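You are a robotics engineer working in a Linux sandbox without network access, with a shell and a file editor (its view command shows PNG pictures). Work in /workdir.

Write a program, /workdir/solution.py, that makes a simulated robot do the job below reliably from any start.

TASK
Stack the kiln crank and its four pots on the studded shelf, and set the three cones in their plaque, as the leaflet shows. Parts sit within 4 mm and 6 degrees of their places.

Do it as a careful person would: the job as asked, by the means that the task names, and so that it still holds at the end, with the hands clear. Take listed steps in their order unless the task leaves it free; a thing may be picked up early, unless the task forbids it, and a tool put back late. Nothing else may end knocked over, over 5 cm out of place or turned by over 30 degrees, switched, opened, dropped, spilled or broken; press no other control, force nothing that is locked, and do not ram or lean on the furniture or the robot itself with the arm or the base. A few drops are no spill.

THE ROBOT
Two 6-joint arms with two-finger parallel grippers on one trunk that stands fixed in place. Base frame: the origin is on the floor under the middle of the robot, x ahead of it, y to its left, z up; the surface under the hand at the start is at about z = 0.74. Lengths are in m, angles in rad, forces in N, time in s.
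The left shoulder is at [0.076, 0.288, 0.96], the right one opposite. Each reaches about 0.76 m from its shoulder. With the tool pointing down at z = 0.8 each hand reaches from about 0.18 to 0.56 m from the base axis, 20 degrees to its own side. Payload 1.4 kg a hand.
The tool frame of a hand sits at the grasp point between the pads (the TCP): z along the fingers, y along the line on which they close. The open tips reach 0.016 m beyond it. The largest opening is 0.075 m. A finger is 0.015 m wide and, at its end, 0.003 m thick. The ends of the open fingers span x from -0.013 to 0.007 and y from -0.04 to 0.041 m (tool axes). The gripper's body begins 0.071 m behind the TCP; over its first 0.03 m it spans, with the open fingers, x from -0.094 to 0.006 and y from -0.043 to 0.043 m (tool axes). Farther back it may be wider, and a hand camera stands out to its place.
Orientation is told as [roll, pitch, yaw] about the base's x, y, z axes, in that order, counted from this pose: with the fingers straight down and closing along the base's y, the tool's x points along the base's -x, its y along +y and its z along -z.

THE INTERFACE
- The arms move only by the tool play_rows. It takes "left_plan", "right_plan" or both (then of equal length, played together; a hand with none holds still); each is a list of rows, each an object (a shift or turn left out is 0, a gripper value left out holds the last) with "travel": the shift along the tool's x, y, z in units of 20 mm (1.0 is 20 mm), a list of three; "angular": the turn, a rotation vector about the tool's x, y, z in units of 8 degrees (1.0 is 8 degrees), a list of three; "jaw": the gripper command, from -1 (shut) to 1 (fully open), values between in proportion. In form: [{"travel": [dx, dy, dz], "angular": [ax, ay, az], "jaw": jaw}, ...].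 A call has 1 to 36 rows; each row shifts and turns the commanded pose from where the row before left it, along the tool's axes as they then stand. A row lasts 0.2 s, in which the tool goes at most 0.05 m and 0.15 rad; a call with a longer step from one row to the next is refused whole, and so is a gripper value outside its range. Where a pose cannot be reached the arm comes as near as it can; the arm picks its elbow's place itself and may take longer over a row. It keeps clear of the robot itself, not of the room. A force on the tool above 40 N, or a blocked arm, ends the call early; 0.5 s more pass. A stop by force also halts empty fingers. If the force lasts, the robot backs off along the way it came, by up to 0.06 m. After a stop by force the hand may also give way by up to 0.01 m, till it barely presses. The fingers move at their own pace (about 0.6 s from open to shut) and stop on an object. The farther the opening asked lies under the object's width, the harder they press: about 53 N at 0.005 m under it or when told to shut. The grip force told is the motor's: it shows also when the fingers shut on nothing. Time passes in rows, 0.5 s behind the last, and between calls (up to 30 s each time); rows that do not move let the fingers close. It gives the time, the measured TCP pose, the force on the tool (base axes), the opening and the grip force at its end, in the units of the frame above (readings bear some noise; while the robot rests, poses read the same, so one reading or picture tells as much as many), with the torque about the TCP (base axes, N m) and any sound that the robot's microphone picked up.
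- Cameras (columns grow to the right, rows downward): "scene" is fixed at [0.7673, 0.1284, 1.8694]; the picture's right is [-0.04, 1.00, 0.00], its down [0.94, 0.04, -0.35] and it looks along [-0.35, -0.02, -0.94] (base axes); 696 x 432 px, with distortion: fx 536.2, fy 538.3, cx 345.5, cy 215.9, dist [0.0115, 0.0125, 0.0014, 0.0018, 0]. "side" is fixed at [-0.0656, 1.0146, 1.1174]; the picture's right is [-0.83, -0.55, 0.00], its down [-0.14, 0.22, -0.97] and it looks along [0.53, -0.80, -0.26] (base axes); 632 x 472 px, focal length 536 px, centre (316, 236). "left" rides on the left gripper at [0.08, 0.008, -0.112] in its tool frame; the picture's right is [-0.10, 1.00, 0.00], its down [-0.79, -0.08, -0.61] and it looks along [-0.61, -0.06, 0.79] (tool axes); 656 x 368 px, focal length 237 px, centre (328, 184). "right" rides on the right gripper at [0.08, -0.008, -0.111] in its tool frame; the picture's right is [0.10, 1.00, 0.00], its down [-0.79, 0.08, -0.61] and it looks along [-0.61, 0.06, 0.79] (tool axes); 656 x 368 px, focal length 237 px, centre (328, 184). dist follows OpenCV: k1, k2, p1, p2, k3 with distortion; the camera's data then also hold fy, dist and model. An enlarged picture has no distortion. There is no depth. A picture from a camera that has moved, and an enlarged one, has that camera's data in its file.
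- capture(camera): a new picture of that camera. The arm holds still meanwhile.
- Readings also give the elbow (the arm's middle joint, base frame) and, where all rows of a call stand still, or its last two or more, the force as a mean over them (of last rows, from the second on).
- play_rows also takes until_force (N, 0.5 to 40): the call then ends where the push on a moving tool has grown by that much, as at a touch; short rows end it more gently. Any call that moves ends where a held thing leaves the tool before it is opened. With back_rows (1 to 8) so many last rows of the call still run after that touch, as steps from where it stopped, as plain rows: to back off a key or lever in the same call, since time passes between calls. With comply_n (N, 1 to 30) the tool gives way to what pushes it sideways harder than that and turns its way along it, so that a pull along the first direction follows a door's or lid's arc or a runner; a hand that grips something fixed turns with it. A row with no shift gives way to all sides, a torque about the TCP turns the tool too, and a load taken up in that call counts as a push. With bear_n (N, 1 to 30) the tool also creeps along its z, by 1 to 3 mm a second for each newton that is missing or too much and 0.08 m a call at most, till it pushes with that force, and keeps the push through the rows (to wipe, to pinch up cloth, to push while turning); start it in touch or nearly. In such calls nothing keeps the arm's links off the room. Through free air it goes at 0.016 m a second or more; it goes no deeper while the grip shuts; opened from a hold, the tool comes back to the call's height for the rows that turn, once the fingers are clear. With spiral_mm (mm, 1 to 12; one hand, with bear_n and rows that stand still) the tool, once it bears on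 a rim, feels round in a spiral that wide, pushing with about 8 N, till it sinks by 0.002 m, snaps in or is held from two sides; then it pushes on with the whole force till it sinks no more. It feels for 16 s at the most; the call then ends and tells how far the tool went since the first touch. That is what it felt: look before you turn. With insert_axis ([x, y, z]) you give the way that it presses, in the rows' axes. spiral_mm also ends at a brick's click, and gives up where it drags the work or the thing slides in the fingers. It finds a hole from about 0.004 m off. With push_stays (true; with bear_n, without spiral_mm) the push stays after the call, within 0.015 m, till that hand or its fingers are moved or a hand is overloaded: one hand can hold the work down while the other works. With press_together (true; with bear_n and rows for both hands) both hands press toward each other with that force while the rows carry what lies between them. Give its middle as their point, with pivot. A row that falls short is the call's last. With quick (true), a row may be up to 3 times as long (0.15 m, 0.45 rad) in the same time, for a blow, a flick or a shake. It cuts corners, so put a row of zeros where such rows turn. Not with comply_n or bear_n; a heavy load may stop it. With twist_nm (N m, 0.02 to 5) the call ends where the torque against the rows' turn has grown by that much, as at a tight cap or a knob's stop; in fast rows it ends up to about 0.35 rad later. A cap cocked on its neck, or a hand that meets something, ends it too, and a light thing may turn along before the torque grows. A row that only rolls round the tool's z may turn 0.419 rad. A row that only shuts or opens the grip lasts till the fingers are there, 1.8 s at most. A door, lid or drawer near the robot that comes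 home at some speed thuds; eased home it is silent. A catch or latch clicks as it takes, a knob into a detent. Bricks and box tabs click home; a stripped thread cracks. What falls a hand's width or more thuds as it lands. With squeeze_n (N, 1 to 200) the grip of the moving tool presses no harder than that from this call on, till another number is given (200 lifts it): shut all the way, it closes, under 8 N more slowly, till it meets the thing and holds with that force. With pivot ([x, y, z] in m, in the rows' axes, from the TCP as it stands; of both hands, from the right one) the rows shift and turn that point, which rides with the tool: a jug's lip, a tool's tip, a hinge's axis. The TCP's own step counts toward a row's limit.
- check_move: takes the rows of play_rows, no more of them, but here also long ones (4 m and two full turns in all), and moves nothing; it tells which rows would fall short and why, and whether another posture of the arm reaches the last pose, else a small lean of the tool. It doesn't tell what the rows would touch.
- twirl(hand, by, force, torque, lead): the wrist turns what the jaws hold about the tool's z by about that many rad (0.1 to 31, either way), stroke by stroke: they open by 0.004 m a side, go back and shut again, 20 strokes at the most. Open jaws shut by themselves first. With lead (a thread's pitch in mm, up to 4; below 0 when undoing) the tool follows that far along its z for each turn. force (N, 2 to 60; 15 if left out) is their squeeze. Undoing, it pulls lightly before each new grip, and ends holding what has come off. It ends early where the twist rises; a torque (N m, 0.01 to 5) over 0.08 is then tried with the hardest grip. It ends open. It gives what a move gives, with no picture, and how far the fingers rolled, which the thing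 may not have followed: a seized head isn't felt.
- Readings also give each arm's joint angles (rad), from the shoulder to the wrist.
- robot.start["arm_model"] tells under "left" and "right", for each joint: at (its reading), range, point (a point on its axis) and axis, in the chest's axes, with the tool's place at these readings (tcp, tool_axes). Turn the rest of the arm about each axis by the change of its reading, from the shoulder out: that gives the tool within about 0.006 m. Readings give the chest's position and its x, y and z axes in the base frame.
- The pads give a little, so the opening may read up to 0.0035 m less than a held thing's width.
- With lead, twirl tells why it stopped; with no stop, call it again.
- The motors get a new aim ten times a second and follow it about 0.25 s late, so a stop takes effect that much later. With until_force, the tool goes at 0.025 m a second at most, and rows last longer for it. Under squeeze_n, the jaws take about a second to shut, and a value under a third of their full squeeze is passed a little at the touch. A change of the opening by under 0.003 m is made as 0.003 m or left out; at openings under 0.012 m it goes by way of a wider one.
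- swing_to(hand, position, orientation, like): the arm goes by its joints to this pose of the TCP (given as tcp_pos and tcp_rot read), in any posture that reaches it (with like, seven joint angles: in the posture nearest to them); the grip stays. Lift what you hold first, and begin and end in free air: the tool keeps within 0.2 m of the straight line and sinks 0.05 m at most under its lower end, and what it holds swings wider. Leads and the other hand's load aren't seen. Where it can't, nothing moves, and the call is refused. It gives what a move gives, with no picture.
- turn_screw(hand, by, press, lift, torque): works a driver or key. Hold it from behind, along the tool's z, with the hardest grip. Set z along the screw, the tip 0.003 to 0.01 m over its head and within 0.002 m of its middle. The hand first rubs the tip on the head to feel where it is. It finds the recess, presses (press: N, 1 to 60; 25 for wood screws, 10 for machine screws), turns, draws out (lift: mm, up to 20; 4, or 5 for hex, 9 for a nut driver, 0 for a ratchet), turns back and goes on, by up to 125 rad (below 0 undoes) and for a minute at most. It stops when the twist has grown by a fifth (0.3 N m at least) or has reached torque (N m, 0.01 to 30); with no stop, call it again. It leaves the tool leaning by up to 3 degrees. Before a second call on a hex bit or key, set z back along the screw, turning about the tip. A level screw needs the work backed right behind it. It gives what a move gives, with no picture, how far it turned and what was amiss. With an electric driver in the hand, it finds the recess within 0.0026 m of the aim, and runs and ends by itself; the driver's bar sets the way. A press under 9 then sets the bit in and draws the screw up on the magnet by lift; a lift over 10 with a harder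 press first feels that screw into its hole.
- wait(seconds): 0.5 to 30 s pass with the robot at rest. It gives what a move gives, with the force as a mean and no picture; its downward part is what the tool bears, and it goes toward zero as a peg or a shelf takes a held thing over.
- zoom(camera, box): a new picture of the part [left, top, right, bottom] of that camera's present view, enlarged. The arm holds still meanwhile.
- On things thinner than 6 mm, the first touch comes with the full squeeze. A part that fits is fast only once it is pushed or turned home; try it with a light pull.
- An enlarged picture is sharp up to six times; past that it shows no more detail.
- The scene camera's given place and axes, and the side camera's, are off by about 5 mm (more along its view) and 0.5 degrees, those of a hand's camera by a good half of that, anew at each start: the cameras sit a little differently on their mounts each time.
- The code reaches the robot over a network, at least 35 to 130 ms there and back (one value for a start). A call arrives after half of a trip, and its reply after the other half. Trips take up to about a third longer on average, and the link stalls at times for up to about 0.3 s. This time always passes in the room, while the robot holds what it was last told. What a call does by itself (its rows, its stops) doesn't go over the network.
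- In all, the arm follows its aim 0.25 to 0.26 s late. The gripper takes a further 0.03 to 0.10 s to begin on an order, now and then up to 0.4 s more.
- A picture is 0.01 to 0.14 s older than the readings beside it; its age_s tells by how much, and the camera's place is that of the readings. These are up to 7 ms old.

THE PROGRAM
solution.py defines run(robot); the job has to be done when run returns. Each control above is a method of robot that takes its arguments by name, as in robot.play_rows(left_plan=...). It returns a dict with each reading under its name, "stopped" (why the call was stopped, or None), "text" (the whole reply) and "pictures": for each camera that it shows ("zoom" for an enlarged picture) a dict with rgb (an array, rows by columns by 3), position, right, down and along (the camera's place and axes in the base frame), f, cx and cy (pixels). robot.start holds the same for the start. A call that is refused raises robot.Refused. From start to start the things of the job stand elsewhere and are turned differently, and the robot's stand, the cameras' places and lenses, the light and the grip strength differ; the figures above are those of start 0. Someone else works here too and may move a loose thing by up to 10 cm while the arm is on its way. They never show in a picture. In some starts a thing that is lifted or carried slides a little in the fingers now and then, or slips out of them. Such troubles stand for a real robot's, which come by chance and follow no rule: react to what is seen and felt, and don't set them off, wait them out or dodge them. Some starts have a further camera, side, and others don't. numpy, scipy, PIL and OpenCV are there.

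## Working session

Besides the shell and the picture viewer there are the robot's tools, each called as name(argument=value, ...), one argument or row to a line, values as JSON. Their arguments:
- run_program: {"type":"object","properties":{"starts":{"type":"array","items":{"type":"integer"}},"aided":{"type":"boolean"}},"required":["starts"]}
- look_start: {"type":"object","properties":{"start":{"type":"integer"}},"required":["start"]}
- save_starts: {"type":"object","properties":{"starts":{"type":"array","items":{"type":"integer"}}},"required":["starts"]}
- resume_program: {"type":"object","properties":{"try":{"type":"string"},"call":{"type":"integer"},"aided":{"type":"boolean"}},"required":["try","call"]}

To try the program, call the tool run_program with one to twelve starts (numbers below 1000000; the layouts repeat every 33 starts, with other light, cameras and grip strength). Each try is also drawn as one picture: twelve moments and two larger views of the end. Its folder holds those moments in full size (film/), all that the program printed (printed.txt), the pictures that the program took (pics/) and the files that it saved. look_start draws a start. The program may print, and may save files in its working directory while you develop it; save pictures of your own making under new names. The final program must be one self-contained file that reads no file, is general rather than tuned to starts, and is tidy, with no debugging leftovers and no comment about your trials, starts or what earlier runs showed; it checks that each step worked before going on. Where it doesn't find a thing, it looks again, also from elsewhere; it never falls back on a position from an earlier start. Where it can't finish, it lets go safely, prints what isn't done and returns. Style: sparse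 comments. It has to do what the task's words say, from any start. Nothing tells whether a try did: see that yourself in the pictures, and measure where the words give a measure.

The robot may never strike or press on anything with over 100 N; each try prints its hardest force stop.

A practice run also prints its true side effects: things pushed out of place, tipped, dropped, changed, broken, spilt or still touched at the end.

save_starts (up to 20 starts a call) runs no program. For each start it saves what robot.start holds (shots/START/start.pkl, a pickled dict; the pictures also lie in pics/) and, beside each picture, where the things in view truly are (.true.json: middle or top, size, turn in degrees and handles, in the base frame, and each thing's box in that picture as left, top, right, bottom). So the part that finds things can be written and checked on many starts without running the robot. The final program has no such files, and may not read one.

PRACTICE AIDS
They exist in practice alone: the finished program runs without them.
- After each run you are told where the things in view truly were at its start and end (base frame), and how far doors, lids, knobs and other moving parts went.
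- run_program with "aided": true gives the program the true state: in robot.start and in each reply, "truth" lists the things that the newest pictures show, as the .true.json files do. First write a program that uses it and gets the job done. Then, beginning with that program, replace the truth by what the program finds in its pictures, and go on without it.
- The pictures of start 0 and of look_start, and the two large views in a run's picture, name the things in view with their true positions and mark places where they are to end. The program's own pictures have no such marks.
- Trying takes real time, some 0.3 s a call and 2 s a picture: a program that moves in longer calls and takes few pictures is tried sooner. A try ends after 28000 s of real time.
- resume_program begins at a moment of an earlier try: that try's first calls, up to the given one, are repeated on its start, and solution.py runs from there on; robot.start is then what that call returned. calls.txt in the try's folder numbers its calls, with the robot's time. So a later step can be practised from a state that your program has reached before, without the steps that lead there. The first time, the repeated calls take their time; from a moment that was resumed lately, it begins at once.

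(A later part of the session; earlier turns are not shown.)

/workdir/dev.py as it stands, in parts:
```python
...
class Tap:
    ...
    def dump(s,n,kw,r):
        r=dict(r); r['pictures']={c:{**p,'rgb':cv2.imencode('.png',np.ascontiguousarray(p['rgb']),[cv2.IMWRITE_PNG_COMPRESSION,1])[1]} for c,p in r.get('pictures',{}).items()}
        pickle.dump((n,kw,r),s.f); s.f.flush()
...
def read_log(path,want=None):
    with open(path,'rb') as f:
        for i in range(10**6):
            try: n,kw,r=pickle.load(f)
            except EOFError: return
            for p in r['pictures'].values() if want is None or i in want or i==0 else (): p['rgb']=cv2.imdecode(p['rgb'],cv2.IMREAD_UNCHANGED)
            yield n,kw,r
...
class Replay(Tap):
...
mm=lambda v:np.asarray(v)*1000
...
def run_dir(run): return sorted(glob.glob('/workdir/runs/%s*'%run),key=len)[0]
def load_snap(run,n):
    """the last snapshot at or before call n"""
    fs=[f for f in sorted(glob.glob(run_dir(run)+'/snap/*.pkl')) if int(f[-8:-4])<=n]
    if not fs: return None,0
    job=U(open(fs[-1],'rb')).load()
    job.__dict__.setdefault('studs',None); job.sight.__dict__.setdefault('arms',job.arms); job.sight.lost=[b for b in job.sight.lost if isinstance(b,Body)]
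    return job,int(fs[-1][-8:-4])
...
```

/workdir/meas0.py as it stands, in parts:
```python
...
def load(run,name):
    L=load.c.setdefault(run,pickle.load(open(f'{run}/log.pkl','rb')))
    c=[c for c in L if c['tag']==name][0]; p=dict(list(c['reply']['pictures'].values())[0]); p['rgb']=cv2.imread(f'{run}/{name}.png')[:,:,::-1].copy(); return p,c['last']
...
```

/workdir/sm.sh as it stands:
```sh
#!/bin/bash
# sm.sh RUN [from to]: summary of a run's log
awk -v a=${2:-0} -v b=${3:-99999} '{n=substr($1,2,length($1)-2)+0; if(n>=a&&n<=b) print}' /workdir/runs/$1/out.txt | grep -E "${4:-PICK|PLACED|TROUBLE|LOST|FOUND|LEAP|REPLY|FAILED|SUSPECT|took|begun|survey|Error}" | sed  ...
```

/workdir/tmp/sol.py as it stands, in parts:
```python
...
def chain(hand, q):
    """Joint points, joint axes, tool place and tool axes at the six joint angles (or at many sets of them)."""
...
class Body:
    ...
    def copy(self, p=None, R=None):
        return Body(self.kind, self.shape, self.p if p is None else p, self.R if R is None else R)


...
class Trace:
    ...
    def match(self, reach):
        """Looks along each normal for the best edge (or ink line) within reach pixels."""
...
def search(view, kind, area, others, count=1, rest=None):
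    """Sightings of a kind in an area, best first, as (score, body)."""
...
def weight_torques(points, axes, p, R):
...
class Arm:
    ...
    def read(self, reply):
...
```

```bash
cd /workdir && ./sm.sh 018_start9 46 86 "." | head -50; cat drift.py; cat moves.py
```

```text
[46] look l [-1. -1.6 0. -1.7 1.7 -0.2] 0.90/1883 blue [0.4 -0. 0.6 -15.4 -30.5 0.2] 0.87/537 3s
[47] shift miss [1.5 0.6 1.4] [-0.3 -8.2 0.5] F [-0.9 0.1 0.2]
[49] look l [0. 0.7 0.1 0.8 -0.4 0.5] 0.86/1786 blue [0.1 0. 0.6 -17.3 -30.5 0.5] 0.83/657 4s
[50] shift miss [0.1 -0.6 0.9] [0.9 0. -0.3] F [0.3 0.5 -0.5]
[50] settle [0.1 -0.6 0.9] in 1
[51] shift miss [-0.1 -0.7 -1.6] [0.6 -0.8 -1. ] F [-1.1 -1. -0.3]
[52] shift miss [-1. -0.3 -2.6] [-1. 7.1 2.3] F [-0.3 0.5 -1.4]
[53] shift miss [-2.4 -0.6 -3.9] [-2.3 12.6 1.2] F [0.2 -0.4 -2. ]
[54] shift miss [-2. -0.7 -1.6] [-3. 9.7 0.7] F [5.3 -0.1 -2.5]
[56] look l [0.2 0. 0.1 -0.1 0. 0.9] 0.86/1766 blue [0.1 0. 0.6 -16.9 -30.7 0.1] 0.81/629 4s
[57] shift miss [0.4 -0.2 -2. ] [-1.5 3.3 1.9] F [-0.3 0.4 -0.8]
[58] shift miss [0.1 -0.2 0.7] [-1.8 -1.8 1.9] F [-1.6 0.2 0. ]
[58] settle [0.2 -0.3 0.7] in 2
[59] shift miss [-0.7 -0.2 -1.5] [0.4 2.5 -1.4] F [0.3 -1.1 0.6]
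[60] shift miss [-1.1 -0.2 -2.5] [1.7 4. -3.4] F [0.6 -0.2 0.3]
[61] shift miss [-2.4 -0.1 -3.4] [2. 12.3 -4.3] F [0.5 0.5 -1. ]
[62] shift miss [-0.5 0.4 1.8] [3. 1.8 0. ] F [0.5 -0.1 -1.6]
[64] look l [-0.1 -0.1 0.2 -0.1 -0.9 -0.6] 0.86/1779 blue [0.1 0. 0.6 -17. -30.1 0.4] 0.82/649 4s
[65] shift miss [-1.2 -0.4 -3.1] [-1.3 7.7 -2. ] F [0.5 0.4 -0.4]
[66] shift miss [0.5 0.3 0.4] [2.8 -2.8 -0.9] F [-0.4 0.4 -0.2]
[66] settle [0.6 0.4 0.4] in 2
[67] shift miss [-0.6 1. -1.7] [-0.5 2.2 2.4] F [-3.9 0.8 2. ]
[68] shift miss [-1.3 1. -2.8] [-0.5 7.4 2.8] F [0.7 -0.1 1.1]
[69] shift miss [-2. 0.5 -3.8] [0.7 8.6 2.7] F [0.7 0.3 0.4]
[70] shift miss [0.7 -0.1 1.8] [-1.5 -4.6 -0. ] F [1.6 -0.1 -1.9]
[72] look l [0.1 0.2 0.1 -0. -0.2 0.4] 0.87/1776 blue [0.1 -0. 0.6 -17.4 -30.2 0.3] 0.83/658 4s
[73] shift miss [-0.5 -0.7 -2. ] [-1.4 3.7 -3.1] F [0.4 -0.1 -1.3]
[74] shift miss [0.5 -0.4 0.4] [-1.9 -1.3 0.7] F [-0.4 0. -1. ]
[74] settle [0.5 -0.5 0.4] in 2
[75] shift miss [-1.2 0.2 -1.9] [2.7 4.2 0.9] F [1.9 -0.4 -0.9]
[76] shift miss [-2.3 0.2 -2.3] [2.2 9.5 0.8] F [-0.3 -0.2 1.3]
[77] shift miss [-2.3 0.3 -3.3] [2.3 10.8 2. ] F [-0.4 0.2 0.7]
[78] shift miss [-0.2 -0. 0.8] [0.8 1.1 0.7] F [2. -0.2 -2.2]
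[80] look l [0. 0.1 -0. -0.1 -0.1 0.4] 0.86/1776 blue [0.1 -0. 0.6 -17.4 -30.2 0.3] 0.82/649 4s
[81] shift miss [0.2 -0. -0.4] [0.8 -2.4 0.5] F [1. 0.6 0.4]
[81] settle [0.3 0. -0.4] in 1
[82] shift miss [-0.9 -0.2 -1.5] [0.6 1.5 -0.5] F [-0.3 0. 0.4]
[83] shift miss [-1. -0.2 -2.5] [0.5 4.9 -0.4] F [0.7 0. 0.3]
[84] shift miss [-2. -0.2 -3.2] [0.6 8.6 -0.9] F [-0.4 0. 0.6]
[84] release at [583.9 257.7 757.2] force [-0.4 0. 0.6]
[86] shift miss [-0.6 0.1 -0.9] [0.9 5.1 0.3] F [0.2 0.4 -1.3]
# drift.py RUN...: small true moves of resting things (same height, 1.4..30 mm), with the call interval
import sys,re,numpy as np; from dev import read_log,run_dir; from truth import NAMES
for run in sys.argv[1:]:
    last={}; picks=[(int(m[1]),m[2]) for m in (re.match(r'\[(\d+)\] PICK (\w+)',l) for l in open(run_dir(run)+'/out.txt')) if m]
    for i,(n,kw,r) in enumerate(read_log(run_dir(run)+'/log.pkl',())):
        if not r['pictures']: continue
        doing=([k for c,k in picks if c<i] or [''])[-1]
        for t in r.get('truth') or []:
            k=NAMES.get(t['name']); c=np.array(t['centre'])*1000; L=last.setdefault(k,[])
            d=[np.linalg.norm(c-x[0]) for x in L]; j=int(np.argmin(d)) if d else -1
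            if d and d[j]<12:
                if d[j]>2.1 and k!=doing and abs(c[2]-L[j][0][2])<1.5: print(run,L[j][1],'-',i,k,L[j][0].round().tolist(),(c-L[j][0]).round().tolist(),'while',doing)
                L[j]=[c,i]
            else: L.append([c,i])
# moves.py RUN [a b] [kind]: when things truly changed place (from the truth beside pictures), other than big carries
import sys,numpy as np; from dev import read_log,run_dir; from truth import NAMES
run=sys.argv[1]; a,b=map(int,sys.argv[2:4]); kinds=sys.argv[4].split(',') if len(sys.argv)>4 else None; last={}
for i,(n,kw,r) in enumerate(read_log(run_dir(run)+'/log.pkl',())):
    if i>b: break
    T=r.get('truth') or []
    if not r['pictures']: continue
    for t in T:
        k=NAMES.get(t['name']); c=np.array(t['centre'])*1000
        if kinds and k not in kinds: continue
        L=last.setdefault(k,[]); d=[np.linalg.norm(c-x[0]) for x in L]
        if d and min(d)<1.5: L[int(np.argmin(d))][1]=i; continue
        if i>=a: print(i,k,c.round().tolist(),'yaw',t['yaw'],'nearest old',(L[int(np.argmin(d))][0].round().tolist(),'last seen',L[int(np.argmin(d))][1]) if d else '')
        L.append([c,i])
```

```bash
cd /workdir && cat lag3.py; cat src/kin.py; cat truth.py
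```

```text
import pickle,sys,glob; from devlib import *
from scipy.optimize import least_squares
R=[r for r in pickle.load(open(glob.glob('runs/%s*/rec.pkl'%sys.argv[1])[0],'rb')) if not r[0].startswith(('idle','go'))]
a0,a1,q0,q1=(np.array([r[k] for r in R])*1000 for k in (1,2,3,4))
for j in range(6):
    res=lambda x:np.clip(q0[:,j],a1[:,j]-x[0]-x[1],a1[:,j]-x[0]+x[1])-q1[:,j]
    s=least_squares(res,[0,1.5]); print(j,s.x.round(1),'rms',s.fun.std().round(2),'carry-lag rms',((a1-q1)-(a0-q0))[:,j].std().round(2))
f=lambda v:''.join('%6.1f'%x for x in v)
for k,r in enumerate(R):
    if r[0] in('j1','j2'): print(r[0],'cmd',f((a1-a0)[k,1:4]),' moved',f((q1-q0)[k]),' lag',f((a1-q1)[k]))
import math
import numpy as np
import cv2
from scipy.spatial import ConvexHull
from scipy.spatial.distance import cdist
from scipy.spatial.transform import Rotation

R0 = np.diag([-1.0, 1.0, -1.0])
UP = np.array([0.0, 0.0, 1.0])
SIDE = {'left': 1.0, 'right': -1.0}
UPPER, FORE, BEND, WRIST, SHOULDER = 0.264, 0.25224, 0.24017, 0.074, 0.02
TO_WRIST = np.array([-0.044, 0.0, -0.1663])
LOW = np.array([-2.5, -1.535, BEND + 0.2, -1.535, -1.535, -2.059])  # a straighter elbow is sluggish
HIGH = np.array([2.5, 2.059, 3.054, 1.535, 1.535, 2.059])


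def about(axis, angle):
    R = np.zeros(np.shape(angle) + (3, 3))
    i, j = (axis + 1) % 3, (axis + 2) % 3
    R[..., axis, axis] = 1
    R[..., i, i] = R[..., j, j] = np.cos(angle)
    R[..., j, i] = np.sin(angle)
    R[..., i, j] = -R[..., j, i]
    return R


def rx(angle):
    return about(0, angle)


def ry(angle):
    return about(1, angle)


def rz(angle):
    return about(2, angle)


def exp(v):
    return cv2.Rodrigues(np.asarray(v, float))[0]


def log(R):
    return Rotation.from_matrix(R).as_rotvec()


def unit(v):
    return v / np.linalg.norm(v)


def wrap(a, period=2 * math.pi):
    return (a + period / 2) % period - period / 2


def tool_rot(yaw, tilt=0.0, roll=0.0):
    """Tool axes with the fingers leaning toward yaw by tilt."""
    return rz(yaw) @ ry(-tilt) @ rx(roll) @ R0


def read_rot(rpy):
    return rz(rpy[2]) @ ry(rpy[1]) @ rx(rpy[0]) @ R0


def arm_root(hand):
    return np.array([0.06, 0.3 * SIDE[hand], 0.96])


def chain(hand, q):
    """Joint points, joint axes, tool place and tool axes at the six joint angles (or at many sets of them)."""
    az, a, b, c, sway, roll = np.moveaxis(q, -1, 0)
    A = rz(az)
    out, across = A[..., 0], A[..., 1]
    root = arm_root(hand) + 0 * out
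    shoulder = root + SHOULDER * out
    elbow = shoulder + UPPER * (A @ ry(a))[..., 2]
    wrist = elbow + FORE * (A @ ry(a + b - BEND))[..., 2]
    B = A @ ry(a + b + c - math.pi)
    centre = wrist - WRIST * B[..., 2]
    C = B @ rx(sway)
    R = C @ rz(roll) @ R0
    points = np.array([root, shoulder, elbow, wrist, centre, centre])
    axes = np.array([A[..., 2], across, across, across, B[..., 0], C[..., 2]])
    return points, axes, centre - R @ TO_WRIST, R


def fk(hand, q):
    return chain(hand, q)[2:]


def jacobian(hand, q):
    points, axes, p, _ = chain(hand, q)
    return np.vstack([np.cross(axes, p - points).T, axes.T])


def ik(hand, p, R):
    """Joint angles for tool poses (elbow up); not a number where one is too far."""
    x, y, z = np.moveaxis(p + R @ TO_WRIST - arm_root(hand), -1, 0)
    az = np.arctan2(y, x)
    M = rz(-az) @ R @ R0
    lean = np.arctan2(M[..., 0, 2], M[..., 2, 2])
    sway = -np.arcsin(np.clip(M[..., 1, 2], -1, 1))
    roll = np.arctan2(M[..., 1, 0], M[..., 1, 1])
    u = np.hypot(x, y) - SHOULDER + WRIST * np.sin(lean)
    v = z + WRIST * np.cos(lean)
    c = (u * u + v * v - UPPER ** 2 - FORE ** 2) / (2 * UPPER * FORE)
    e = np.arccos(np.where(np.abs(c) < 1, c, np.nan))
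    a = np.arctan2(u, v) - np.arctan2(FORE * np.sin(e), UPPER + FORE * np.cos(e))
    return np.stack([az, a, e + BEND, lean + math.pi - a - e - BEND, sway, roll], -1)


def within(q, margin):
    return ((q > LOW + margin * np.array([1, 1, 3, 1, 1, 1])) & (q < HIGH - margin)).all(-1)


def read_joints(hand, reply):
    j, s = reply[hand + '_joint angles'], SIDE[hand]
    return np.array([-s * j[0], j[1], j[3], j[4], s * (j[5] - math.pi / 2), s * j[6]])
from devlib import *
from viz import *
import json
NAMES={'studded kiln shelf':'shelf','blue sake cup':'blue','tall crank pillar':'tall','short crank pillar':'short','three-armed setter':'setter','pink ramekin':'pink','green ramekin':'green'}
def bodies_of(things):
    out=[]
    for t in things:
        k=NAMES.get(t['name'])
        if not k: continue
        R=rz(np.radians(t['yaw'])); p=np.array(t['centre'],float); p[2]=TABLE
        p=p+R@{'shelf':[0,0.0222,0],'setter':[0,-0.018,0]}.get(k,[0,0,0]); out.append(Body(k,SHAPES[k],p,R))
    return out
def truth(s):
    seen={}
    for c in('scene','side','left','right'):
        try:
            for t in json.load(open(f'shots/{s}/pics/000_{c}.true.json'))['things']: seen[(t['name'],tuple(t['centre']))]=t
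        except FileNotFoundError: pass
    return bodies_of(seen.values())
def undist(p,k=1):
    p=dict(p)
    K=np.array([[p['f'],0,p['cx']-0.5],[0,p.get('fy',p['f']),p['cy']-0.5],[0,0,1]]); K2=np.array([[p['f']*k,0,p['cx']*k-0.5],[0,p['f']*k,p['cy']*k-0.5],[0,0,1]]); h,w=p['rgb'].shape[:2]
    m=cv2.initUndistortRectifyMap(K,np.array(p.get('dist',[0]*5),float),None,K2,(int(w*k),int(h*k)),cv2.CV_32FC1)
    p['rgb']=cv2.remap(p['rgb'],*m,cv2.INTER_CUBIC); p['f']*=k; p['cx']*=k; p['cy']*=k
    return p
def start(s): return pickle.load(open(f'shots/{s}/start.pkl','rb'))
if __name__=='__main__':
    print(json.load(open('shots/3/pics/000_scene.true.json'))['things'][1])
    E={}
    for s in range(33):
        B=truth(s); p=undist(start(s)['pictures']['scene'],2); v=View(p,eye_of(p)); F=Fit([v],B,{},spread_of(0.008,0.012,0.012,0.012))
        F.sweep(v.eye,grid(0,0,(0.02,0.02),(0.03,0.0025),(0.03,0.0025),(0.03,0.015)),3); F.settle((6,4,4,3,2)); E[s]=(v.eye.p,v.eye.R); print(s,len(B),(F.twist(v.eye)*1000).round(0),'%.2f'%F.support()[0],end='\n' if s%2 else ' | ')
    pickle.dump(E,open('tmp/eyes.pkl','wb'))
```

```bash
cd /workdir && cat > sagdata.py <<'E'
# joint residuals (aim - reading) at rest, with loads, from logs -> tmp/sag.pkl
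import dev; from dev import *
from multiprocessing import Pool
def one(run):
    d=run_dir(run); dev.ROBOT=Replay(d+'/log.pkl'); dev.OUT=sys.stdout
    snaps={}
    for f in sorted(glob.glob(d+'/snap/*.pkl')):
        job,n=load_snap(run,int(f[-8:-4])); snaps[n]={a.hand:(a.held.kind,a.load) if a.held is not None else None for a in job.arms}
    it=read_log(d+'/log.pkl',()); start=next(it)[2]
    class R: pass
    R.start=start; arms={h:Arm(R,h) for h in SIDE}; cmd={h:fk(h,arms[h].q) for h in SIDE}; out=[]; shut={h:None for h in SIDE}
    for i,(n,kw,r) in enumerate(it,1):
        if n!='play_rows': continue
        h='left' if 'left_plan' in kw else 'right'; a=arms[h]; q0=a.q.copy(); p,A=cmd[h]; before=ik(h,p,A); prev=before
        for row in kw[h+'_plan']:
            prev=ik(h,p,A); p=p+A@np.array(row.get('travel',[0,0,0]))*0.02; A=A@exp(np.radians(8*np.array(row.get('angular',[0,0,0.]))))
        a.read(r)
        if r['stopped']: cmd[h]=fk(h,a.q); continue
        cmd[h]=(p,A); kind='move'
        if 'jaw' in kw[h+'_plan'][0]:
            kind='jaw'
            if kw[h+'_plan'][0]['jaw']==-1:
                nxt=[s for s in snaps if s>i]; shut[h]=snaps[min(nxt)][h] if nxt else None; kind='shut'
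                if shut[h] is None: shut[h]='?'
            else:
                kind='open' if shut[h] else 'jaw'; was=shut[h]; shut[h]=None
        out.append(dict(run=run,i=i,h=h,kind=kind,aim=ik(h,p,A),aim0=before,prev=prev,q=a.q.copy(),q0=q0,held=was if kind=='open' else shut[h],rows=len(kw[h+'_plan']),w=a.width))
    return out
if __name__=='__main__':
    runs=sorted(r for r in os.listdir('runs') if r[:3] in('017','018'))
    pickle.dump(sum(Pool(8).map(one,runs),[]),open('tmp/sag.pkl','wb'))
E
time python sagdata.py; nproc
```

```text
2
real	0m18.508s
user	0m23.320s
sys	0m10.226s
```

```bash
cd /workdir && cat > sagfit.py <<'E'
import dev; from dev import *
np.set_printoptions(precision=2)
D=pickle.load(open('tmp/sag.pkl','rb'))
COM={'blue':0.026,'pink':0.012,'green':0.012,'yellow':0.02,'tall':0.038,'short':0.024,'setter':0.006,'plaque':0.008,'red':0.02,'teal':0.02,'purple':0.02}
KINDS=['blue','pink','yellow','tall','short','setter','plaque']; alias={'green':'pink'}
def load_tau(d):
    if not d['held'] or d['held']=='?': return np.zeros(6),None
    k,(at,axes)=d['held']; pts,ax,p,R=chain(d['h'],d['q']); c=p+R@(at+axes@(COM[k]*UP))
    return np.array([np.cross(c-pts[j],-9.81*UP)@ax[j] for j in range(6)]),alias.get(k,k)
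M=[d for d in D if d['kind']=='move' and d['held']!='?' and np.isfinite(d['aim']).all() and np.isfinite(d['aim0']).all()]
for d in M:
    d['tl'],d['k']=load_tau(d); d['tw']=np.r_[0,weight_torques(*chain(d['h'],d['q'])),0]; d['e']=(d['aim']-d['q'])*1000
pickle.dump(M,open('tmp/sag2.pkl','wb'))
runs=sorted({(d['run'],d['h']) for d in M})
for j in range(6):
    S=[d for d in M if abs(d['q'][j]-d['q0'][j])>0.01 and abs(d['e'][j])<60 and fk(d['h'],d['q'])[0][2]>0.74]
    X=np.array([[1,np.sign(d['q'][j]-d['q0'][j]),d['tw'][j],np.sign(d['q'][j]-d['q0'][j])*abs(d['tw'][j])]+[d['tl'][j]*(d['k']==k) for k in KINDS] for d in S]); y=np.array([d['e'][j] for d in S]); w=np.ones(len(y))
    for _ in range(8):
        c=np.linalg.lstsq(X*w[:,None],y*w,rcond=1e-6)[0]; r=y-X@c; w=1/np.sqrt(1+(r/2)**2)
    print(j,len(S),'const,stic,self,stic*self',c[:4],'loads',c[4:],'mad %.2f rms %.2f'%(1.48*np.median(abs(r)),r.std()))
    per=[]
    for key in runs:
        m=np.array([(d['run'],d['h'])==key for d in S])
        if m.sum()>30: per.append(np.linalg.lstsq((X[m][:,:3]*w[m,None]),(r*w)[m],rcond=1e-6)[0])
    print('    per run sd',np.std(per,0))
E
python sagfit.py
```

```text
0 2005 const,stic,self,stic*self [-0.08  1.83  0.    0.  ] loads [0. 0. 0. 0. 0. 0. 0.] mad 3.82 rms 4.34
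    per run sd [0.7  0.46 0.  ]
1 4211 const,stic,self,stic*self [ 1.08  1.47 -0.07  0.38] loads [-1.13 -0.8  -0.64 -0.86 -0.18 -2.37 -0.97] mad 5.98 rms 7.36
    per run sd [1.83 0.3  0.27]
2 4400 const,stic,self,stic*self [-1.51  4.08  0.24 -0.39] loads [-0.97 -0.58 -0.6  -1.25 -0.62 -0.97  0.76] mad 9.38 rms 11.40
    per run sd [3.39 0.29 0.53]
3 5192 const,stic,self,stic*self [-0.32  2.03 -1.19  0.79] loads [ -7.84  -5.46  -5.76  -4.81  -2.66 -16.86  -7.37] mad 7.72 rms 8.55
    per run sd [1.35 0.25 1.05]
4 1741 const,stic,self,stic*self [0.41 0.55 1.16 6.92] loads [ -6.8   -4.12  10.48  -9.37   2.98 -14.52  -8.7 ] mad 3.83 rms 5.07
    per run sd [0.56 0.28 5.25]
5 1858 const,stic,self,stic*self [ 0.21  1.12 -0.   -0.  ] loads [ 32.14  -1.95 -20.98  13.56  -1.98   1.59  22.33] mad 3.81 rms 4.34
    per run sd [0.57 0.3  0.  ]
```

```bash
cd /workdir && cat > sagfit2.py <<'E'
import dev; from dev import *
np.set_printoptions(precision=2)
M=pickle.load(open('tmp/sag2.pkl','rb'))
KINDS=['blue','pink','yellow','tall','short','setter','plaque']
for j in range(6):
    S=[d for d in M if abs(d['q'][j]-d['q0'][j])>0.004 and abs(d['e'][j])<80]
    f=lambda d:np.array([np.sign(d['q'][j]-d['q0'][j]),d['tw'][j],np.sign(d['q'][j]-d['q0'][j])*abs(d['tw'][j])]+[d['tl'][j]*(d['k']==k) for k in KINDS])
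    P=[(a,b) for a,b in zip(S,S[1:]) if (a['run'],a['h'])==(b['run'],b['h']) and np.abs(a['q']-b['q']).max()<0.3 and b['i']-a['i']<12]
    X=np.array([f(b)-f(a) for a,b in P]); y=np.array([b['e'][j]-a['e'][j] for a,b in P]); w=np.ones(len(y))
    for _ in range(8):
        c=np.linalg.lstsq(X*w[:,None],y*w,rcond=1e-6)[0]; r=y-X@c; w=1/np.sqrt(1+(r/2)**2)
    print(j,len(P),'stic,self,stic*self',c[:3],'loads',c[3:],'mad %.2f rms %.2f'%(1.48*np.median(abs(r)),r.std()))
    P=[(a,b) for a,b in zip(S,S[1:]) if (a['run'],a['h'])==(b['run'],b['h']) and np.abs(a['q']-b['q']).max()>0.3 and b['i']-a['i']<12]
    X=np.array([f(b)-f(a) for a,b in P]); y=np.array([b['e'][j]-a['e'][j] for a,b in P]); r=y-X@c
    print('    far',len(P),'mad %.2f rms %.2f'%(1.48*np.median(abs(r)),r.std()))
    for _ in range(8):
        w=1/np.sqrt(1+(r/3)**2); c=np.linalg.lstsq(X*w[:,None],y*w,rcond=1e-6)[0]; r=y-X@c
    print('    far fit',c[:3],c[3:],'mad %.2f rms %.2f'%(1.48*np.median(abs(r)),r.std()))
E
python sagfit2.py
```

```text
0 791 stic,self,stic*self [0.33 0.   0.  ] loads [0. 0. 0. 0. 0. 0. 0.] mad 2.39 rms 2.74
    far 1048 mad 4.15 rms 4.99
    far fit [1.56 0.   0.  ] [0. 0. 0. 0. 0. 0. 0.] mad 3.81 rms 4.58
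1 3337 stic,self,stic*self [ 2.64 -2.64  0.26] loads [-1.04 -0.89 -0.62 -0.96 -0.47 -2.15 -0.48] mad 3.69 rms 5.24
    far 1471 mad 11.95 rms 14.68
    far fit [-2.07  0.06  0.71] [-0.32 -1.82  1.72 -2.24 -1.07 -1.64 -3.29] mad 7.86 rms 10.03
2 3779 stic,self,stic*self [ 1.13 -2.32 -0.09] loads [-1.54 -0.08  0.49 -0.88 -0.17 -0.98 -0.94] mad 5.92 rms 7.04
    far 1470 mad 10.54 rms 13.15
    far fit [ 4.54 -0.98 -0.57] [-3.81  0.86 -3.15  0.73  1.2   0.22 -0.96] mad 10.22 rms 12.91
3 4225 stic,self,stic*self [  1.73 192.03   0.25] loads [-5.74 -4.46 -2.73 -2.39 -1.1  -9.73 -7.17] mad 6.16 rms 7.58
    far 1465 mad 50.96 rms 68.18
    far fit [1.3  0.53 0.79] [-29.51  -9.34  -4.65 -66.42  -3.99  -0.19  -8.99] mad 7.79 rms 9.23
4 1184 stic,self,stic*self [  0.02 175.11   1.93] loads [ -1.54  -4.97  -7.07  29.35  -2.7  -12.11  -6.12] mad 3.14 rms 3.87
    far 1138 mad 8.81 rms 20.48
    far fit [ 0.48 -2.8   3.51] [ -6.55   3.61   7.24 -13.45   4.48 -11.67  -6.34] mad 4.30 rms 5.00
5 852 stic,self,stic*self [-0.33  0.   -0.  ] loads [  20.86   37.32 -449.73  143.99  -15.91  100.52   -2.99] mad 3.31 rms 3.54
    far 1058 mad 5.79 rms 5.66
    far fit [1.33 0.   0.  ] [ 96.37  40.21  27.76 -18.33  -4.44 -39.84  56.47] mad 4.80 rms 4.99
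```

```bash
cd /workdir && cat > t.py <<'E'
import dev; from dev import *
D=pickle.load(open('tmp/sag.pkl','rb'))
for d in D:
    if d['run']=='018_start9' and 198<d['i']<232: print(d['i'],d['kind'],'cmd',mm(d['aim']-d['aim0']),'moved',mm(d['q']-d['q0']),'e',mm(d['aim']-d['q']),d['rows'])
E
python t.py; grep -E "^\[2(0[3-9]|1[0-9]|2[0-9])\] +shift" runs/018_start9/out.txt | cut -c1-140
```

```text
199 move cmd [ 402.1 -273.6  826.5 -786.3 -209.  -300.1] moved [ 398.  -276.6  822.1 -777.2 -209.  -296.6] e [ -0.4  -8.5  13.8 -11.2   2.6   1.2] 22
200 jaw cmd [0. 0. 0. 0. 0. 0.] moved [-1.5 -1.3  3.  -5.4  1.2  0.8] e [ 1.1 -7.1 10.9 -5.8  1.4  0.4] 1
203 move cmd [  3.9  38.7   8.2 -37.    5.4   0.9] moved [  4.   30.7   6.1 -26.    5.6   1.1] e [  1.    0.9  12.9 -16.8   1.1   0.2] 2
204 move cmd [ 2.2 -7.6 -6.2 -3.2 -5.6 -1.5] moved [  0.6  -1.4  -1.3 -18.2  -4.3  -1.3] e [ 2.6 -5.3  8.  -1.8 -0.1 -0. ] 2
205 move cmd [ 1.3  1.5  1.9 13.9  1.1 -0.3] moved [ 4.   0.1  4.8 11.7 -4.  -1.2] e [-0.2 -3.9  5.1  0.4  5.   0.8] 2
206 move cmd [ -3.1  53.6  10.1 -63.6   3.9   0.3] moved [ -2.7  47.8   6.  -51.    7.5  -0.5] e [ -0.5   1.9   9.2 -12.2   1.4   1.6] 3
209 move cmd [ -3.2  16.1  -2.7 -20.5  -5.9   0.1] moved [ -1.9  15.9  -3.3 -25.9 -10.   -1.7] e [-1.8  2.1  9.8 -6.8  5.5  3.4] 2
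210 move cmd [-0.9 -5.4  5.2  9.5  6.7  1.5] moved [ 2.8 -1.   6.   8.1  6.1  0.4] e [-5.5 -2.3  9.  -5.5  6.1  4.5] 2
211 move cmd [-0.1  1.8 -9.1 -9.7 -1.9  0.8] moved [-4.1 -0.5 -8.5 -7.9 -1.3  1.4] e [-1.6  0.1  8.4 -7.3  5.5  3.9] 2
212 move cmd [ 0.7  1.  10.5  9.   1.  -0.4] moved [-0.8 -0.8  9.2  6.9  5.  -0.4] e [-0.   2.   9.7 -5.2  1.4  3.9] 2
213 move cmd [ 1.8  3.3 -9.5 -9.2 -4.7  0.4] moved [ 2.7  2.7 -7.2 -7.1 -7.9 -0.8] e [-0.9  2.6  7.5 -7.3  4.6  5.1] 2
214 move cmd [ 1.  -5.5  9.5  9.1  5.7  0.8] moved [1.2 0.3 8.1 4.8 9.1 6.4] e [-1.1 -3.1  8.8 -2.9  1.3 -0.5] 2
215 shut cmd [0. 0. 0. 0. 0. 0.] moved [-1.3 -0.6  0.5 -0.6  1.9 -0.3] e [ 0.2 -2.6  8.3 -2.4 -0.6 -0.2] 1
216 move cmd [  0.7 -96.5 -15.8  96.3  -7.2  -4.8] moved [  0.6 -84.1  -8.8 105.9  -8.7  -4.9] e [  0.3 -14.9   1.3 -12.    0.9  -0.2] 4
219 move cmd [ -35.8   92.2 -172.2   73.    30.7   33.2] moved [ -32.9   84.3 -175.    76.3   28.7   30.7] e [ -2.5  -7.    4.1 -15.3   2.9   2.4] 6
222 move cmd [ -4.7  57.5  25.2 -85.7   0.9   2.3] moved [ -3.7  53.5  23.4 -78.8   1.    3.2] e [ -3.6  -3.    5.9 -22.2   2.8   1.5] 3
225 move cmd [  3.8  18.5  -9.8 -16.   -7.8  -5. ] moved [  1.5  18.8  -1.2 -22.2  -2.1  -2.8] e [ -1.3  -3.3  -2.7 -16.1  -2.9  -0.7] 2
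226 move cmd [ 0.7  8.9 -1.1 -6.3 -1.9 -0.6] moved [-0.3  9.8 -0.1 -9.9  0.1  0.2] e [ -0.4  -4.2  -3.7 -12.5  -4.8  -1.5] 2
227 open cmd [0. 0. 0. 0. 0. 0.] moved [  0.7  -0.1 -10.   -5.   -5.2  -2.1] e [-1.1 -4.1  6.3 -7.5  0.4  0.6] 1
228 move cmd [ -1.3 -88.3 -22.1 108.6   2.    1.5] moved [ -1.2 -86.  -17.8 101.8  -1.    0.9] e [-1.2 -6.4  1.9 -0.7  3.4  1.2] 4
231 move cmd [ 3.9 16.4 13.2 -0.2 -7.5 -3.6] moved [ 0.1  4.2 12.3 -5.9  0.6  1.6] e [ 2.5  5.8  2.8  4.9 -4.7 -4. ] 4
[203]     shift miss [1.5 1.5 1.2] [ 1.5 -8.6 -0.8] droop [-2.1 -3.9  9.3 -9.5  1.8  1.9] F [0.4 0.7 0.3]
[204]     shift miss [-2.8 -0.2 -1.1] [-4.7 10.5  1.3] droop [-0.8 -3.6  9.5 -3.6  1.9  1.4] F [ 2.9  1.2 -0.9]
[205]     shift miss [1.5 0.7 1.1] [ 4.2 -2.   0.5] droop [-1.5 -3.7  7.2 -3.6  3.7  1.4] F [-0.9 -0.9  0.5]
[206]     shift miss [ 1.9 -0.   0.8] [-0.1 -7.1 -2. ] droop [-0.7 -3.8  6.4 -5.9  1.6  1.5] F [-0.6 -0.6  1.2]
[209]     shift miss [-1.9 -0.5 -1.2] [0.6 7.3 3.2] droop [-0.5 -3.7  8.1 -4.4  4.6  2.4] F [-1.4 -0.1  2. ]
[210]     shift miss [2.  0.1 0.8] [ 1.8 -5.6 -0.3] droop [-2.5 -3.2  6.5 -6.9  4.3  3. ] F [-2.  -0.8  0.6]
[211]     shift miss [-2.9 -1.2 -2. ] [-3.5  8.5  0.7] droop [-1.2 -2.6  9.5 -5.1  4.9  3.1] F [-1.7 -1.   0.7]
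[212]     shift miss [1.6 0.6 0.5] [-1.2 -5.7 -0.3] droop [-0.7 -1.7  7.6 -7.2  2.7  3.4] F [ 0.9  0.7 -0.6]
[213]     shift miss [-2.2 -0.1 -1.2] [-0.8  6.9  3.5] droop [-1.5 -2.1  9.5 -5.2  4.8  4.1] F [-0.3  0.3  0.4]
[214]     shift miss [2.1 0.6 1.5] [ 1.4 -6.8 -6.1] droop [-1.7 -2.3  7.2 -6.1  1.9  1.5] F [-1.7 -1.7  0.4]
[216]     shift miss [3.6 2.7 4.4] [  9.2 -17.3   1.1] droop [ -0.3  -9.1   5.3 -16.    3.1   0.7] F [ 0.3 -1.1 -2.1]
[222]     shift miss [1.6 0.3 0.1] [ 1.7 -2.2 -1.1] droop [ -0.9 -10.3   4.6 -18.3   1.7   1. ] F [ 1.2  0.2 -1.1]
[225]     shift miss [ 0.1 -0.3 -0. ] [-3.   2.2 -2.4] droop [ -1.4  -9.7   2.9 -15.2   0.5   0.6] F [-0.9 -0.3 -1.7]
[226]     shift miss [-0.2 -0.4  0.3] [-3.1  2.4 -2.5] droop [ -1.4  -9.7   2.9 -15.2   0.5   0.6] F [-0.8  0.4 -0.3]
[228]     shift miss [-0.1  0.  -0.2] [0.5 1.9 0.2] droop [-1.4 -1.5  6.6 -5.4  2.6  1.3] F [-2.  -1.3 -1.3]
```

```bash
cd /workdir && cat > rel.py <<'E'
# the last shifts before each release of a kind, and the hand's jump on opening
import sys,re,os,pickle,numpy as np
from dev import fk,mm
np.set_printoptions(precision=1,suppress=True)
D={(d['run'],d['i']):d for d in pickle.load(open('tmp/sag.pkl','rb'))}
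kinds=sys.argv[1].split(',')
for run in sys.argv[2:]:
    L=open('runs/%s/out.txt'%run).read().split('\n'); kind=None
    for k,l in enumerate(L):
        m=re.match(r'\[(\d+)\] PICK (\w+)',l)
        if m: kind=m[2]
        m=re.match(r'\[(\d+)\]   release at \[(.*?)\]',l)
        if m and kind in kinds and float(m[2].split()[2])>745:
            S=[re.search(r'miss (\[.*?\])',x)[1] for x in L[k-3:k] if 'shift miss' in x]
            d=D.get((run,int(m[1])+1)); j=mm(fk(d['h'],d['q'])[0]-fk(d['h'],d['q0'])[0]) if d else ''
            print(run,m[1],kind,m[2].split()[2],re.sub(r'\[ +','[',re.sub(' +',' ',' '.join(S))),'jump',j)
E
python rel.py setter $(ls runs | grep -E "^01[78]")
```

```text
017_start1 185 setter 825.3 [-0.3 -0.6 -1.5] [-0.1 -0.8 -1.4] [0.6 -0.7 -1.3] jump [ 0.6 -0.1 -1.4]
017_start1 340 setter 877.8 [-0.2 0.5 -1.5] [-0.9 0.8 -2.1] [-0.2 0.6 -1.8] jump [-0.1 -0.3 -0.1]
017_start1 494 setter 929.1 [0.3 -0.1 1.7] [-0.7 -0.8 0.5] [-0.5 -0.8 -0.8] jump [-1.4 -1.  -3.9]
017_start13 173 setter 826. [0.2 -1. 1.7] [-0.3 -0.6 -0.5] [-1.1 -0.3 -2.2] jump [ 0.4 -0.4 -0.3]
017_start13 336 setter 877.5 [0.9 -0.1 1.9] [0.3 0.4 -1.7] [1.1 0.4 -1.6] jump [1.5 0.5 1. ]
017_start13 561 setter 928.3 [0.9 0. 0.9] [0.7 -0.8 -0.3] [-0.1 -0.9 -0.5] jump [ 0.1 -0.7  0.4]
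017_start2 186 setter 826. [-1. 0.4 -2. ] [-0.1 0.9 -0.6] [0.4 0.9 -2.1] jump [0.3 0.1 0.4]
017_start2 350 setter 877.8 [0.3 -0.5 0.8] [0.2 -0.2 -1. ] [0.9 -0.3 -1.8] jump [-0.5 -1.6 -0.3]
017_start2 557 setter 929. [0.4 -0.6 0.7] [-0.2 -0.1 0.4] [-0.2 0.1 -0.9] jump [-0.4 -0.3 -0.1]
017_start3 175 setter 825.2 [-0.2 -0.2 -0.9] [-0. -0.3 -0.2] [0.3 0.6 -1.1] jump [-0.7  0.3 -1.3]
017_start3 323 setter 878.3 [-0.1 -0.1 -1.4] [-0.2 -0.3 -1.7] [0.9 0.3 -2.4] jump [ 0.3  0.4 -0.6]
017_start3 488 setter 931.4 [0.3 0.5 -0.1] [-0.2 0.5 -2. ] [0.9 0.8 -3.9] jump [-0.2  0.4 -0.5]
017_start4 181 setter 824.7 [0.7 0.3 -0.8] [-0.7 -0.1 0.2] [-0.6 -0. -0.7] jump [-0.3 -0.5 -1.4]
017_start4 517 setter 878.2 [0.2 1.1 1.5] [-0.1 0.4 -0.8] [0.2 0.9 -1.8] jump [-0.8 -0.1 -1.5]
017_start5 166 setter 825.7 [-1. 0.3 -0.7] [-0.3 0.7 0.3] [-0.4 0. -1.6] jump [-0.1 -0.2  0.1]
017_start5 309 setter 877.9 [-0.2 -0.2 -0.6] [-0. -0.3 -0.5] [-0.1 0.1 -1.8] jump [-0.1  0.1  0.2]
017_start5 460 setter 929.9 [-1. 0.9 -2.1] [-0.6 0.6 -0.8] [-0.3 0.7 -2.1] jump [ 0.4  1.3 -1.3]
017_start6 190 setter 825.8 [0. 0.2 -1.1] [-0.2 0.3 -2.5] [0. 0.3 -1.8] jump [ 0.9 -0.  -1.5]
017_start6 351 setter 878.5 [-0.5 -0.3 -0.9] [-0.7 -0.1 -1. ] [-0.8 -0.3 -2.8] jump [-0.   0.2 -0. ]
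017_start6 516 setter 929.5 [0.7 -0.3 1. ] [-0.5 0.6 -0.5] [-0.7 0.5 -1.6] jump [ 0.4  0.4 -2.8]
017_start7 204 setter 826.2 [0.3 -0.4 -0.2] [-1. 0.1 -0.3] [-1.7 -0. -2. ] jump [ 0.1  0.5 -1.7]
017_start7 588 setter 877.3 [-0.3 -0.6 0.1] [0.4 -0.8 0.3] [-1.2 -1. -1.2] jump [-0.3 -1.2  0.3]
018_start10 180 setter 826.5 [0.2 1. 0.2] [0.2 0.1 0.5] [-1.4 0.2 -0.6] jump [ 2.4 -2.  -0.5]
018_start10 340 setter 879.5 [-0.6 -0.4 -1.2] [-0.7 -0.4 -2.2] [-1.1 -0.6 -3.8] jump [-0.  -0.6 -0.2]
018_start10 488 setter 930.4 [0.5 0.8 0.9] [0.4 0.7 1.1] [-0. 0.8 -0.5] jump [ 1.9 -0.9  1.4]
018_start13 174 setter 825.3 [1.1 0.3 2.7] [1.5 0.1 2.6] [0.8 -0.1 0.7] jump [ 5.6 -2.5  5.9]
018_start13 321 setter 878.8 [0.6 0.7 0.2] [1.2 0.6 2.8] [0.4 0.5 -0.9] jump [ 4.4 -1.2  6.4]
018_start13 833 setter 878.8 [-0.5 0.4 -1.9] [-0.6 1.1 -1.6] [-1.2 0.2 -1.4] jump [ 3.2 -1.8  5.4]
018_start19 186 setter 826. [-1. -0.4 0.4] [-0.1 -0.3 1.8] [-1.8 0.2 0.1] jump [ 2.5 -1.   1.7]
018_start19 411 setter 878.8 [-0.2 -0.3 -0.6] [-0.4 -0.4 0.7] [-1.2 -0.2 -0.6] jump [2.5 0.2 0.6]
018_start19 575 setter 930.7 [-0.3 0.4 -0.1] [-0.9 0.6 -1. ] [-1.3 1.2 -1.4] jump [ 4.3 -1.9  4.5]
018_start4 179 setter 825.6 [-0.9 0.3 -1.3] [-1.5 0.5 -1.7] [-0.5 0.6 0.6] jump [ 2.5 -0.7  0.5]
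018_start4 322 setter 878.7 [0.6 0.1 2.5] [-0.8 0.5 -1.4] [-1.2 1.2 -0.7] jump [ 2.  -0.5  1.8]
018_start4 471 setter 931. [-0.4 0. -0.9] [-0.2 0.1 -1.7] [-0.2 0.5 -2.6] jump [2.1 0.1 0.2]
018_start6 173 setter 827. [-0.3 0.6 -1.3] [-0.4 0.7 -2.3] [-0.8 0.3 -3.1] jump [ 2.3 -1.3  1.4]
018_start6 328 setter 878.3 [-0. -0.4 0.2] [0.3 0.6 -1.7] [0.1 0.7 -1.3] jump [ 2.1 -0.4  1.5]
018_start6 485 setter 930.5 [-0.1 -0.3 -0.5] [0.3 -0.3 0.2] [-0.3 -0.1 -0.6] jump [1.2 0.1 2.6]
018_start7 224 setter 825.7 [-0.7 0. 1.2] [-1.3 0.1 -1. ] [-0.1 -0.4 0.2] jump [ 0.2 -0.1 -0.1]
018_start7 379 setter 878.5 [-0.2 0.2 -0.1] [-0.7 -0.1 1.5] [-1.8 0.4 -0.5] jump [ 0.8 -0.4 -0. ]
018_start7 547 setter 930.9 [0.6 0.4 -1.3] [0.4 0.4 -2.2] [-0.1 0.1 -0.9] jump [3.2 3.6 6.3]
018_start8 176 setter 826.2 [0.9 -0.7 2.8] [0.8 -0.1 1.8] [0.1 0.2 -0.2] jump [ 0.1 -0.5 -1.2]
018_start8 325 setter 878.6 [-0.1 -0. -0.9] [-0.4 -0. -1. ] [-0.5 0.5 -0.7] jump [ 2.3 -0.8 -0.2]
018_start8 498 setter 930.8 [0.2 2. -1.5] [0. 2.5 -2.8] [-0.5 0.9 -2.9] jump [2.1 0.  3. ]
018_start9 282 setter 826.8 [-0.6 -0.1 -1.9] [-0.5 -0. -0.6] [0.9 -0. -0.9] jump [ 2.3 -0.2  2.4]
018_start9 453 setter 878.9 [-0. 0.4 -0.4] [0.2 0.6 0.6] [-0.2 0.4 -0.9] jump [ 2.7 -0.1  1.2]
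018_start9 594 setter 930.9 [-0.4 0.1 -1.1] [-0.4 0. -2.1] [-1.4 -0.2 -3.1] jump [ 2.4 -0.4  1.6]
```

```bash
cd /workdir && for r in $(ls runs | grep -E "^01[5678]"); do grep -B12 -A0 -E "slipped out|has slid" runs/$r/out.txt | grep -E "PICK|grip|slipped|slid|REPLY" | sed "s/^/$r /; s/  */ /g" | cut -c1-200; done
```

```text
015_start2 [616] TROUBLE the plaque has slid in the fingers
015_start2 [624] TROUBLE the plaque has slid in the fingers
015_start2 [629] TROUBLE the plaque has slid in the fingers
017_start7 [284] grip 23.8 25.5
017_start7 [290] TROUBLE the short has slid in the fingers
```

```bash
cd /workdir && for r in $(ls runs | grep -E "^01[5678]"); do echo "== $r"; grep -E "TROUBLE|REPLY|LOST|FOUND" runs/$r/out.txt | sed "s/  */ /g; s/\[ /[/g" | cut -c1-150 | head -7; done
```

```text
== 015_start1
[545] REPLY stopped in row 4 (left hand): the held thing left the tool; the commanded pose is now the measured one ['stopped in row 4 (left hand):the 
[545] TROUBLE the left arm was stopped: stopped in row 4 (left hand): the held thing left the tool; the commanded pose is now the measured one
[598] LOST yellow [511. 88. 942.]
[598] FOUND yellow [517.4 83.1 942. ] lean 0
[753] TROUBLE the teal does not go home
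[860] TROUBLE the purple does not go home
[912] TROUBLE the purple does not go home
== 015_start2
[616] TROUBLE the plaque has slid in the fingers
[624] TROUBLE the plaque has slid in the fingers
[629] TROUBLE the plaque has slid in the fingers
[631] TROUBLE there is no place for the plaque
[633] TROUBLE there is no place for the plaque
[635] TROUBLE there is no place for the plaque
[636] TROUBLE there is no place for the plaque
== 015_start3
[396] TROUBLE the yellow is not where it was
[846] TROUBLE the purple does not go home
[893] TROUBLE the purple does not go home
[939] TROUBLE the purple does not go home
== 015_start4
[67] TROUBLE the tall is not where it was
[70] LOST tall [453.2 63.3 740. ]
[70] LOST blue [547.1 196.8 756. ]
[70] LOST short [522.6 -20.5 740. ]
[70] FOUND tall [515.4 -239.3 752.4] lean 90
[70] FOUND short [436.9 -274.9 752.4] lean 90
[82] LOST tall [515.5 -239.2 752.4]
== 015_start5
[60] TROUBLE the tall is not where it was
[63] LOST short [393.1 2.6 740. ]
[63] LOST blue [451.7 216.4 756. ]
[63] LOST teal [261.1 15.5 745.1]
[63] LOST tall [321.2 58.3 740. ]
[63] FOUND tall [393.7 -189.2 740. ] lean 0
[63] FOUND short [273.5 -272.9 752.4] lean 90
== 015_start6
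[581] TROUBLE the left arm has no free way
[583] TROUBLE the left arm has no free way
[585] TROUBLE the left arm has no free way
[653] TROUBLE the left arm has no free way
[655] TROUBLE the left arm has no free way
[657] TROUBLE the left arm has no free way
[686] TROUBLE the left arm has no free way
== 016_start2
== 017_start1
== 017_start13
[570] TROUBLE the rack is not where it was
[573] LOST red [474.8 -179.8 745.1]
[573] LOST rack [474.2 -144.3 740. ]
[574] REPLY stopped in row 1 (left hand): the force on the tool passed its limit at 40 N (the readings are from after the stop); the commanded pose is
[574] TROUBLE the left arm was stopped: stopped in row 1 (left hand): the force on the tool passed its limit at 40 N (the readings are from after the 
[575] REPLY None ['stops so far:1, the hardest at 40 N']
[576] REPLY None ['stops so far:1, the hardest at 40 N']
== 017_start2
[156] TROUBLE the setter is not where it was
[159] LOST setter [489.9 487.6 740. ]
[159] FOUND setter [521.5 419.5 740. ] lean 0
[204] LOST short [668.2 -308.2 740. ]
[204] FOUND short [770.4 -141.3 752.4] lean 90
[281] LOST short [772.7 -139.3 752.4]
[291] FOUND short [668.3 -308.3 740. ] lean 0
== 017_start3
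[32] TROUBLE the blue is not where it was
[35] LOST blue [596.9 -307.9 740. ]
[35] FOUND blue [617.5 -222.5 740. ] lean 0
== 017_start4
[137] TROUBLE a pose is out of reach
[263] TROUBLE the stack has come apart
[326] TROUBLE the stack has come apart
[448] TROUBLE the stack has come apart
[643] REPLY None ['heard:thud']
[647] TROUBLE the short is not where it was
[650] LOST short [508.7 259.1 838. ]
== 017_start5
== 017_start6
[673] TROUBLE the left arm has no free way
[675] TROUBLE the left arm has no free way
[677] TROUBLE the left arm has no free way
== 017_start7
[215] TROUBLE the pink is not where it was
[218] LOST pink [394.4 -377.2 740. ]
[218] FOUND pink [478.2 -399.7 740. ] lean 0
[290] TROUBLE the short has slid in the fingers
[327] TROUBLE the stack has come apart
[400] TROUBLE a pose is out of reach
[440] TROUBLE the stack has come apart
== 018_start10
[498] TROUBLE the yellow is not where it was
[509] LOST yellow [498.3 -364.1 740. ]
[509] FOUND yellow [429.1 -372.3 740. ] lean 0
== 018_start13
[325] TROUBLE the setter is not where it was
[328] LOST setter [652.9 43.9 878. ]
[336] FOUND setter [664.3 258.9 740. ] lean 0
[340] LOST short [721.6 42.8 838. ]
[340] FOUND short [758.6 36.9 740. ] lean 0
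[400] LOST short [609.8 -14.9 838. ]
[400] FOUND short [634.1 94.3 756. ] lean 0
== 018_start19
[207] REPLY stopped in row 12 (right hand): the held thing left the tool; the commanded pose is now the measured one ['stopped in row 12 (right hand):
[207] TROUBLE the right arm was stopped: stopped in row 12 (right hand): the held thing left the tool; the commanded pose is now the measured one
[208] LOST pink [553.1 -83.8 807. ]
[220] FOUND pink [583.1 -154.7 768.1] lean 90
== 018_start4
== 018_start6
[696] TROUBLE the teal does not go home
== 018_start7
[195] REPLY stopped in row 6 (left hand): the held thing left the tool; the commanded pose is now the measured one ['stopped in row 6 (left hand):the 
[195] TROUBLE the left arm was stopped: stopped in row 6 (left hand): the held thing left the tool; the commanded pose is now the measured one
[196] LOST setter [411.4 452.2 806.7]
[198] FOUND setter [389.8 488.9 740. ] lean 0
[512] TROUBLE the setter is not where it was
[515] LOST setter [252.4 322.1 740. ]
[515] FOUND setter [267.9 248.6 740. ] lean 0
== 018_start8
[469] REPLY stopped in row 17 (left hand): the held thing left the tool; the commanded pose is now the measured one ['stopped in row 17 (left hand):th
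[469] TROUBLE the left arm was stopped: stopped in row 17 (left hand): the held thing left the tool; the commanded pose is now the measured one
[470] LOST setter [482.6 490.8 834.7]
[472] FOUND setter [451.4 471.8 740. ] lean 0
== 018_start9
[13] FOUND rack [436.3 57.2 740. ] lean 0
[13] FOUND red [434.9 21.1 745.1] lean 0
[13] FOUND teal [442.2 93.2 745.1] lean 0
[13] FOUND purple [438.7 57.4 745.1] lean 0
[15] FOUND plaque [365.8 41.6 740. ] lean 0
```

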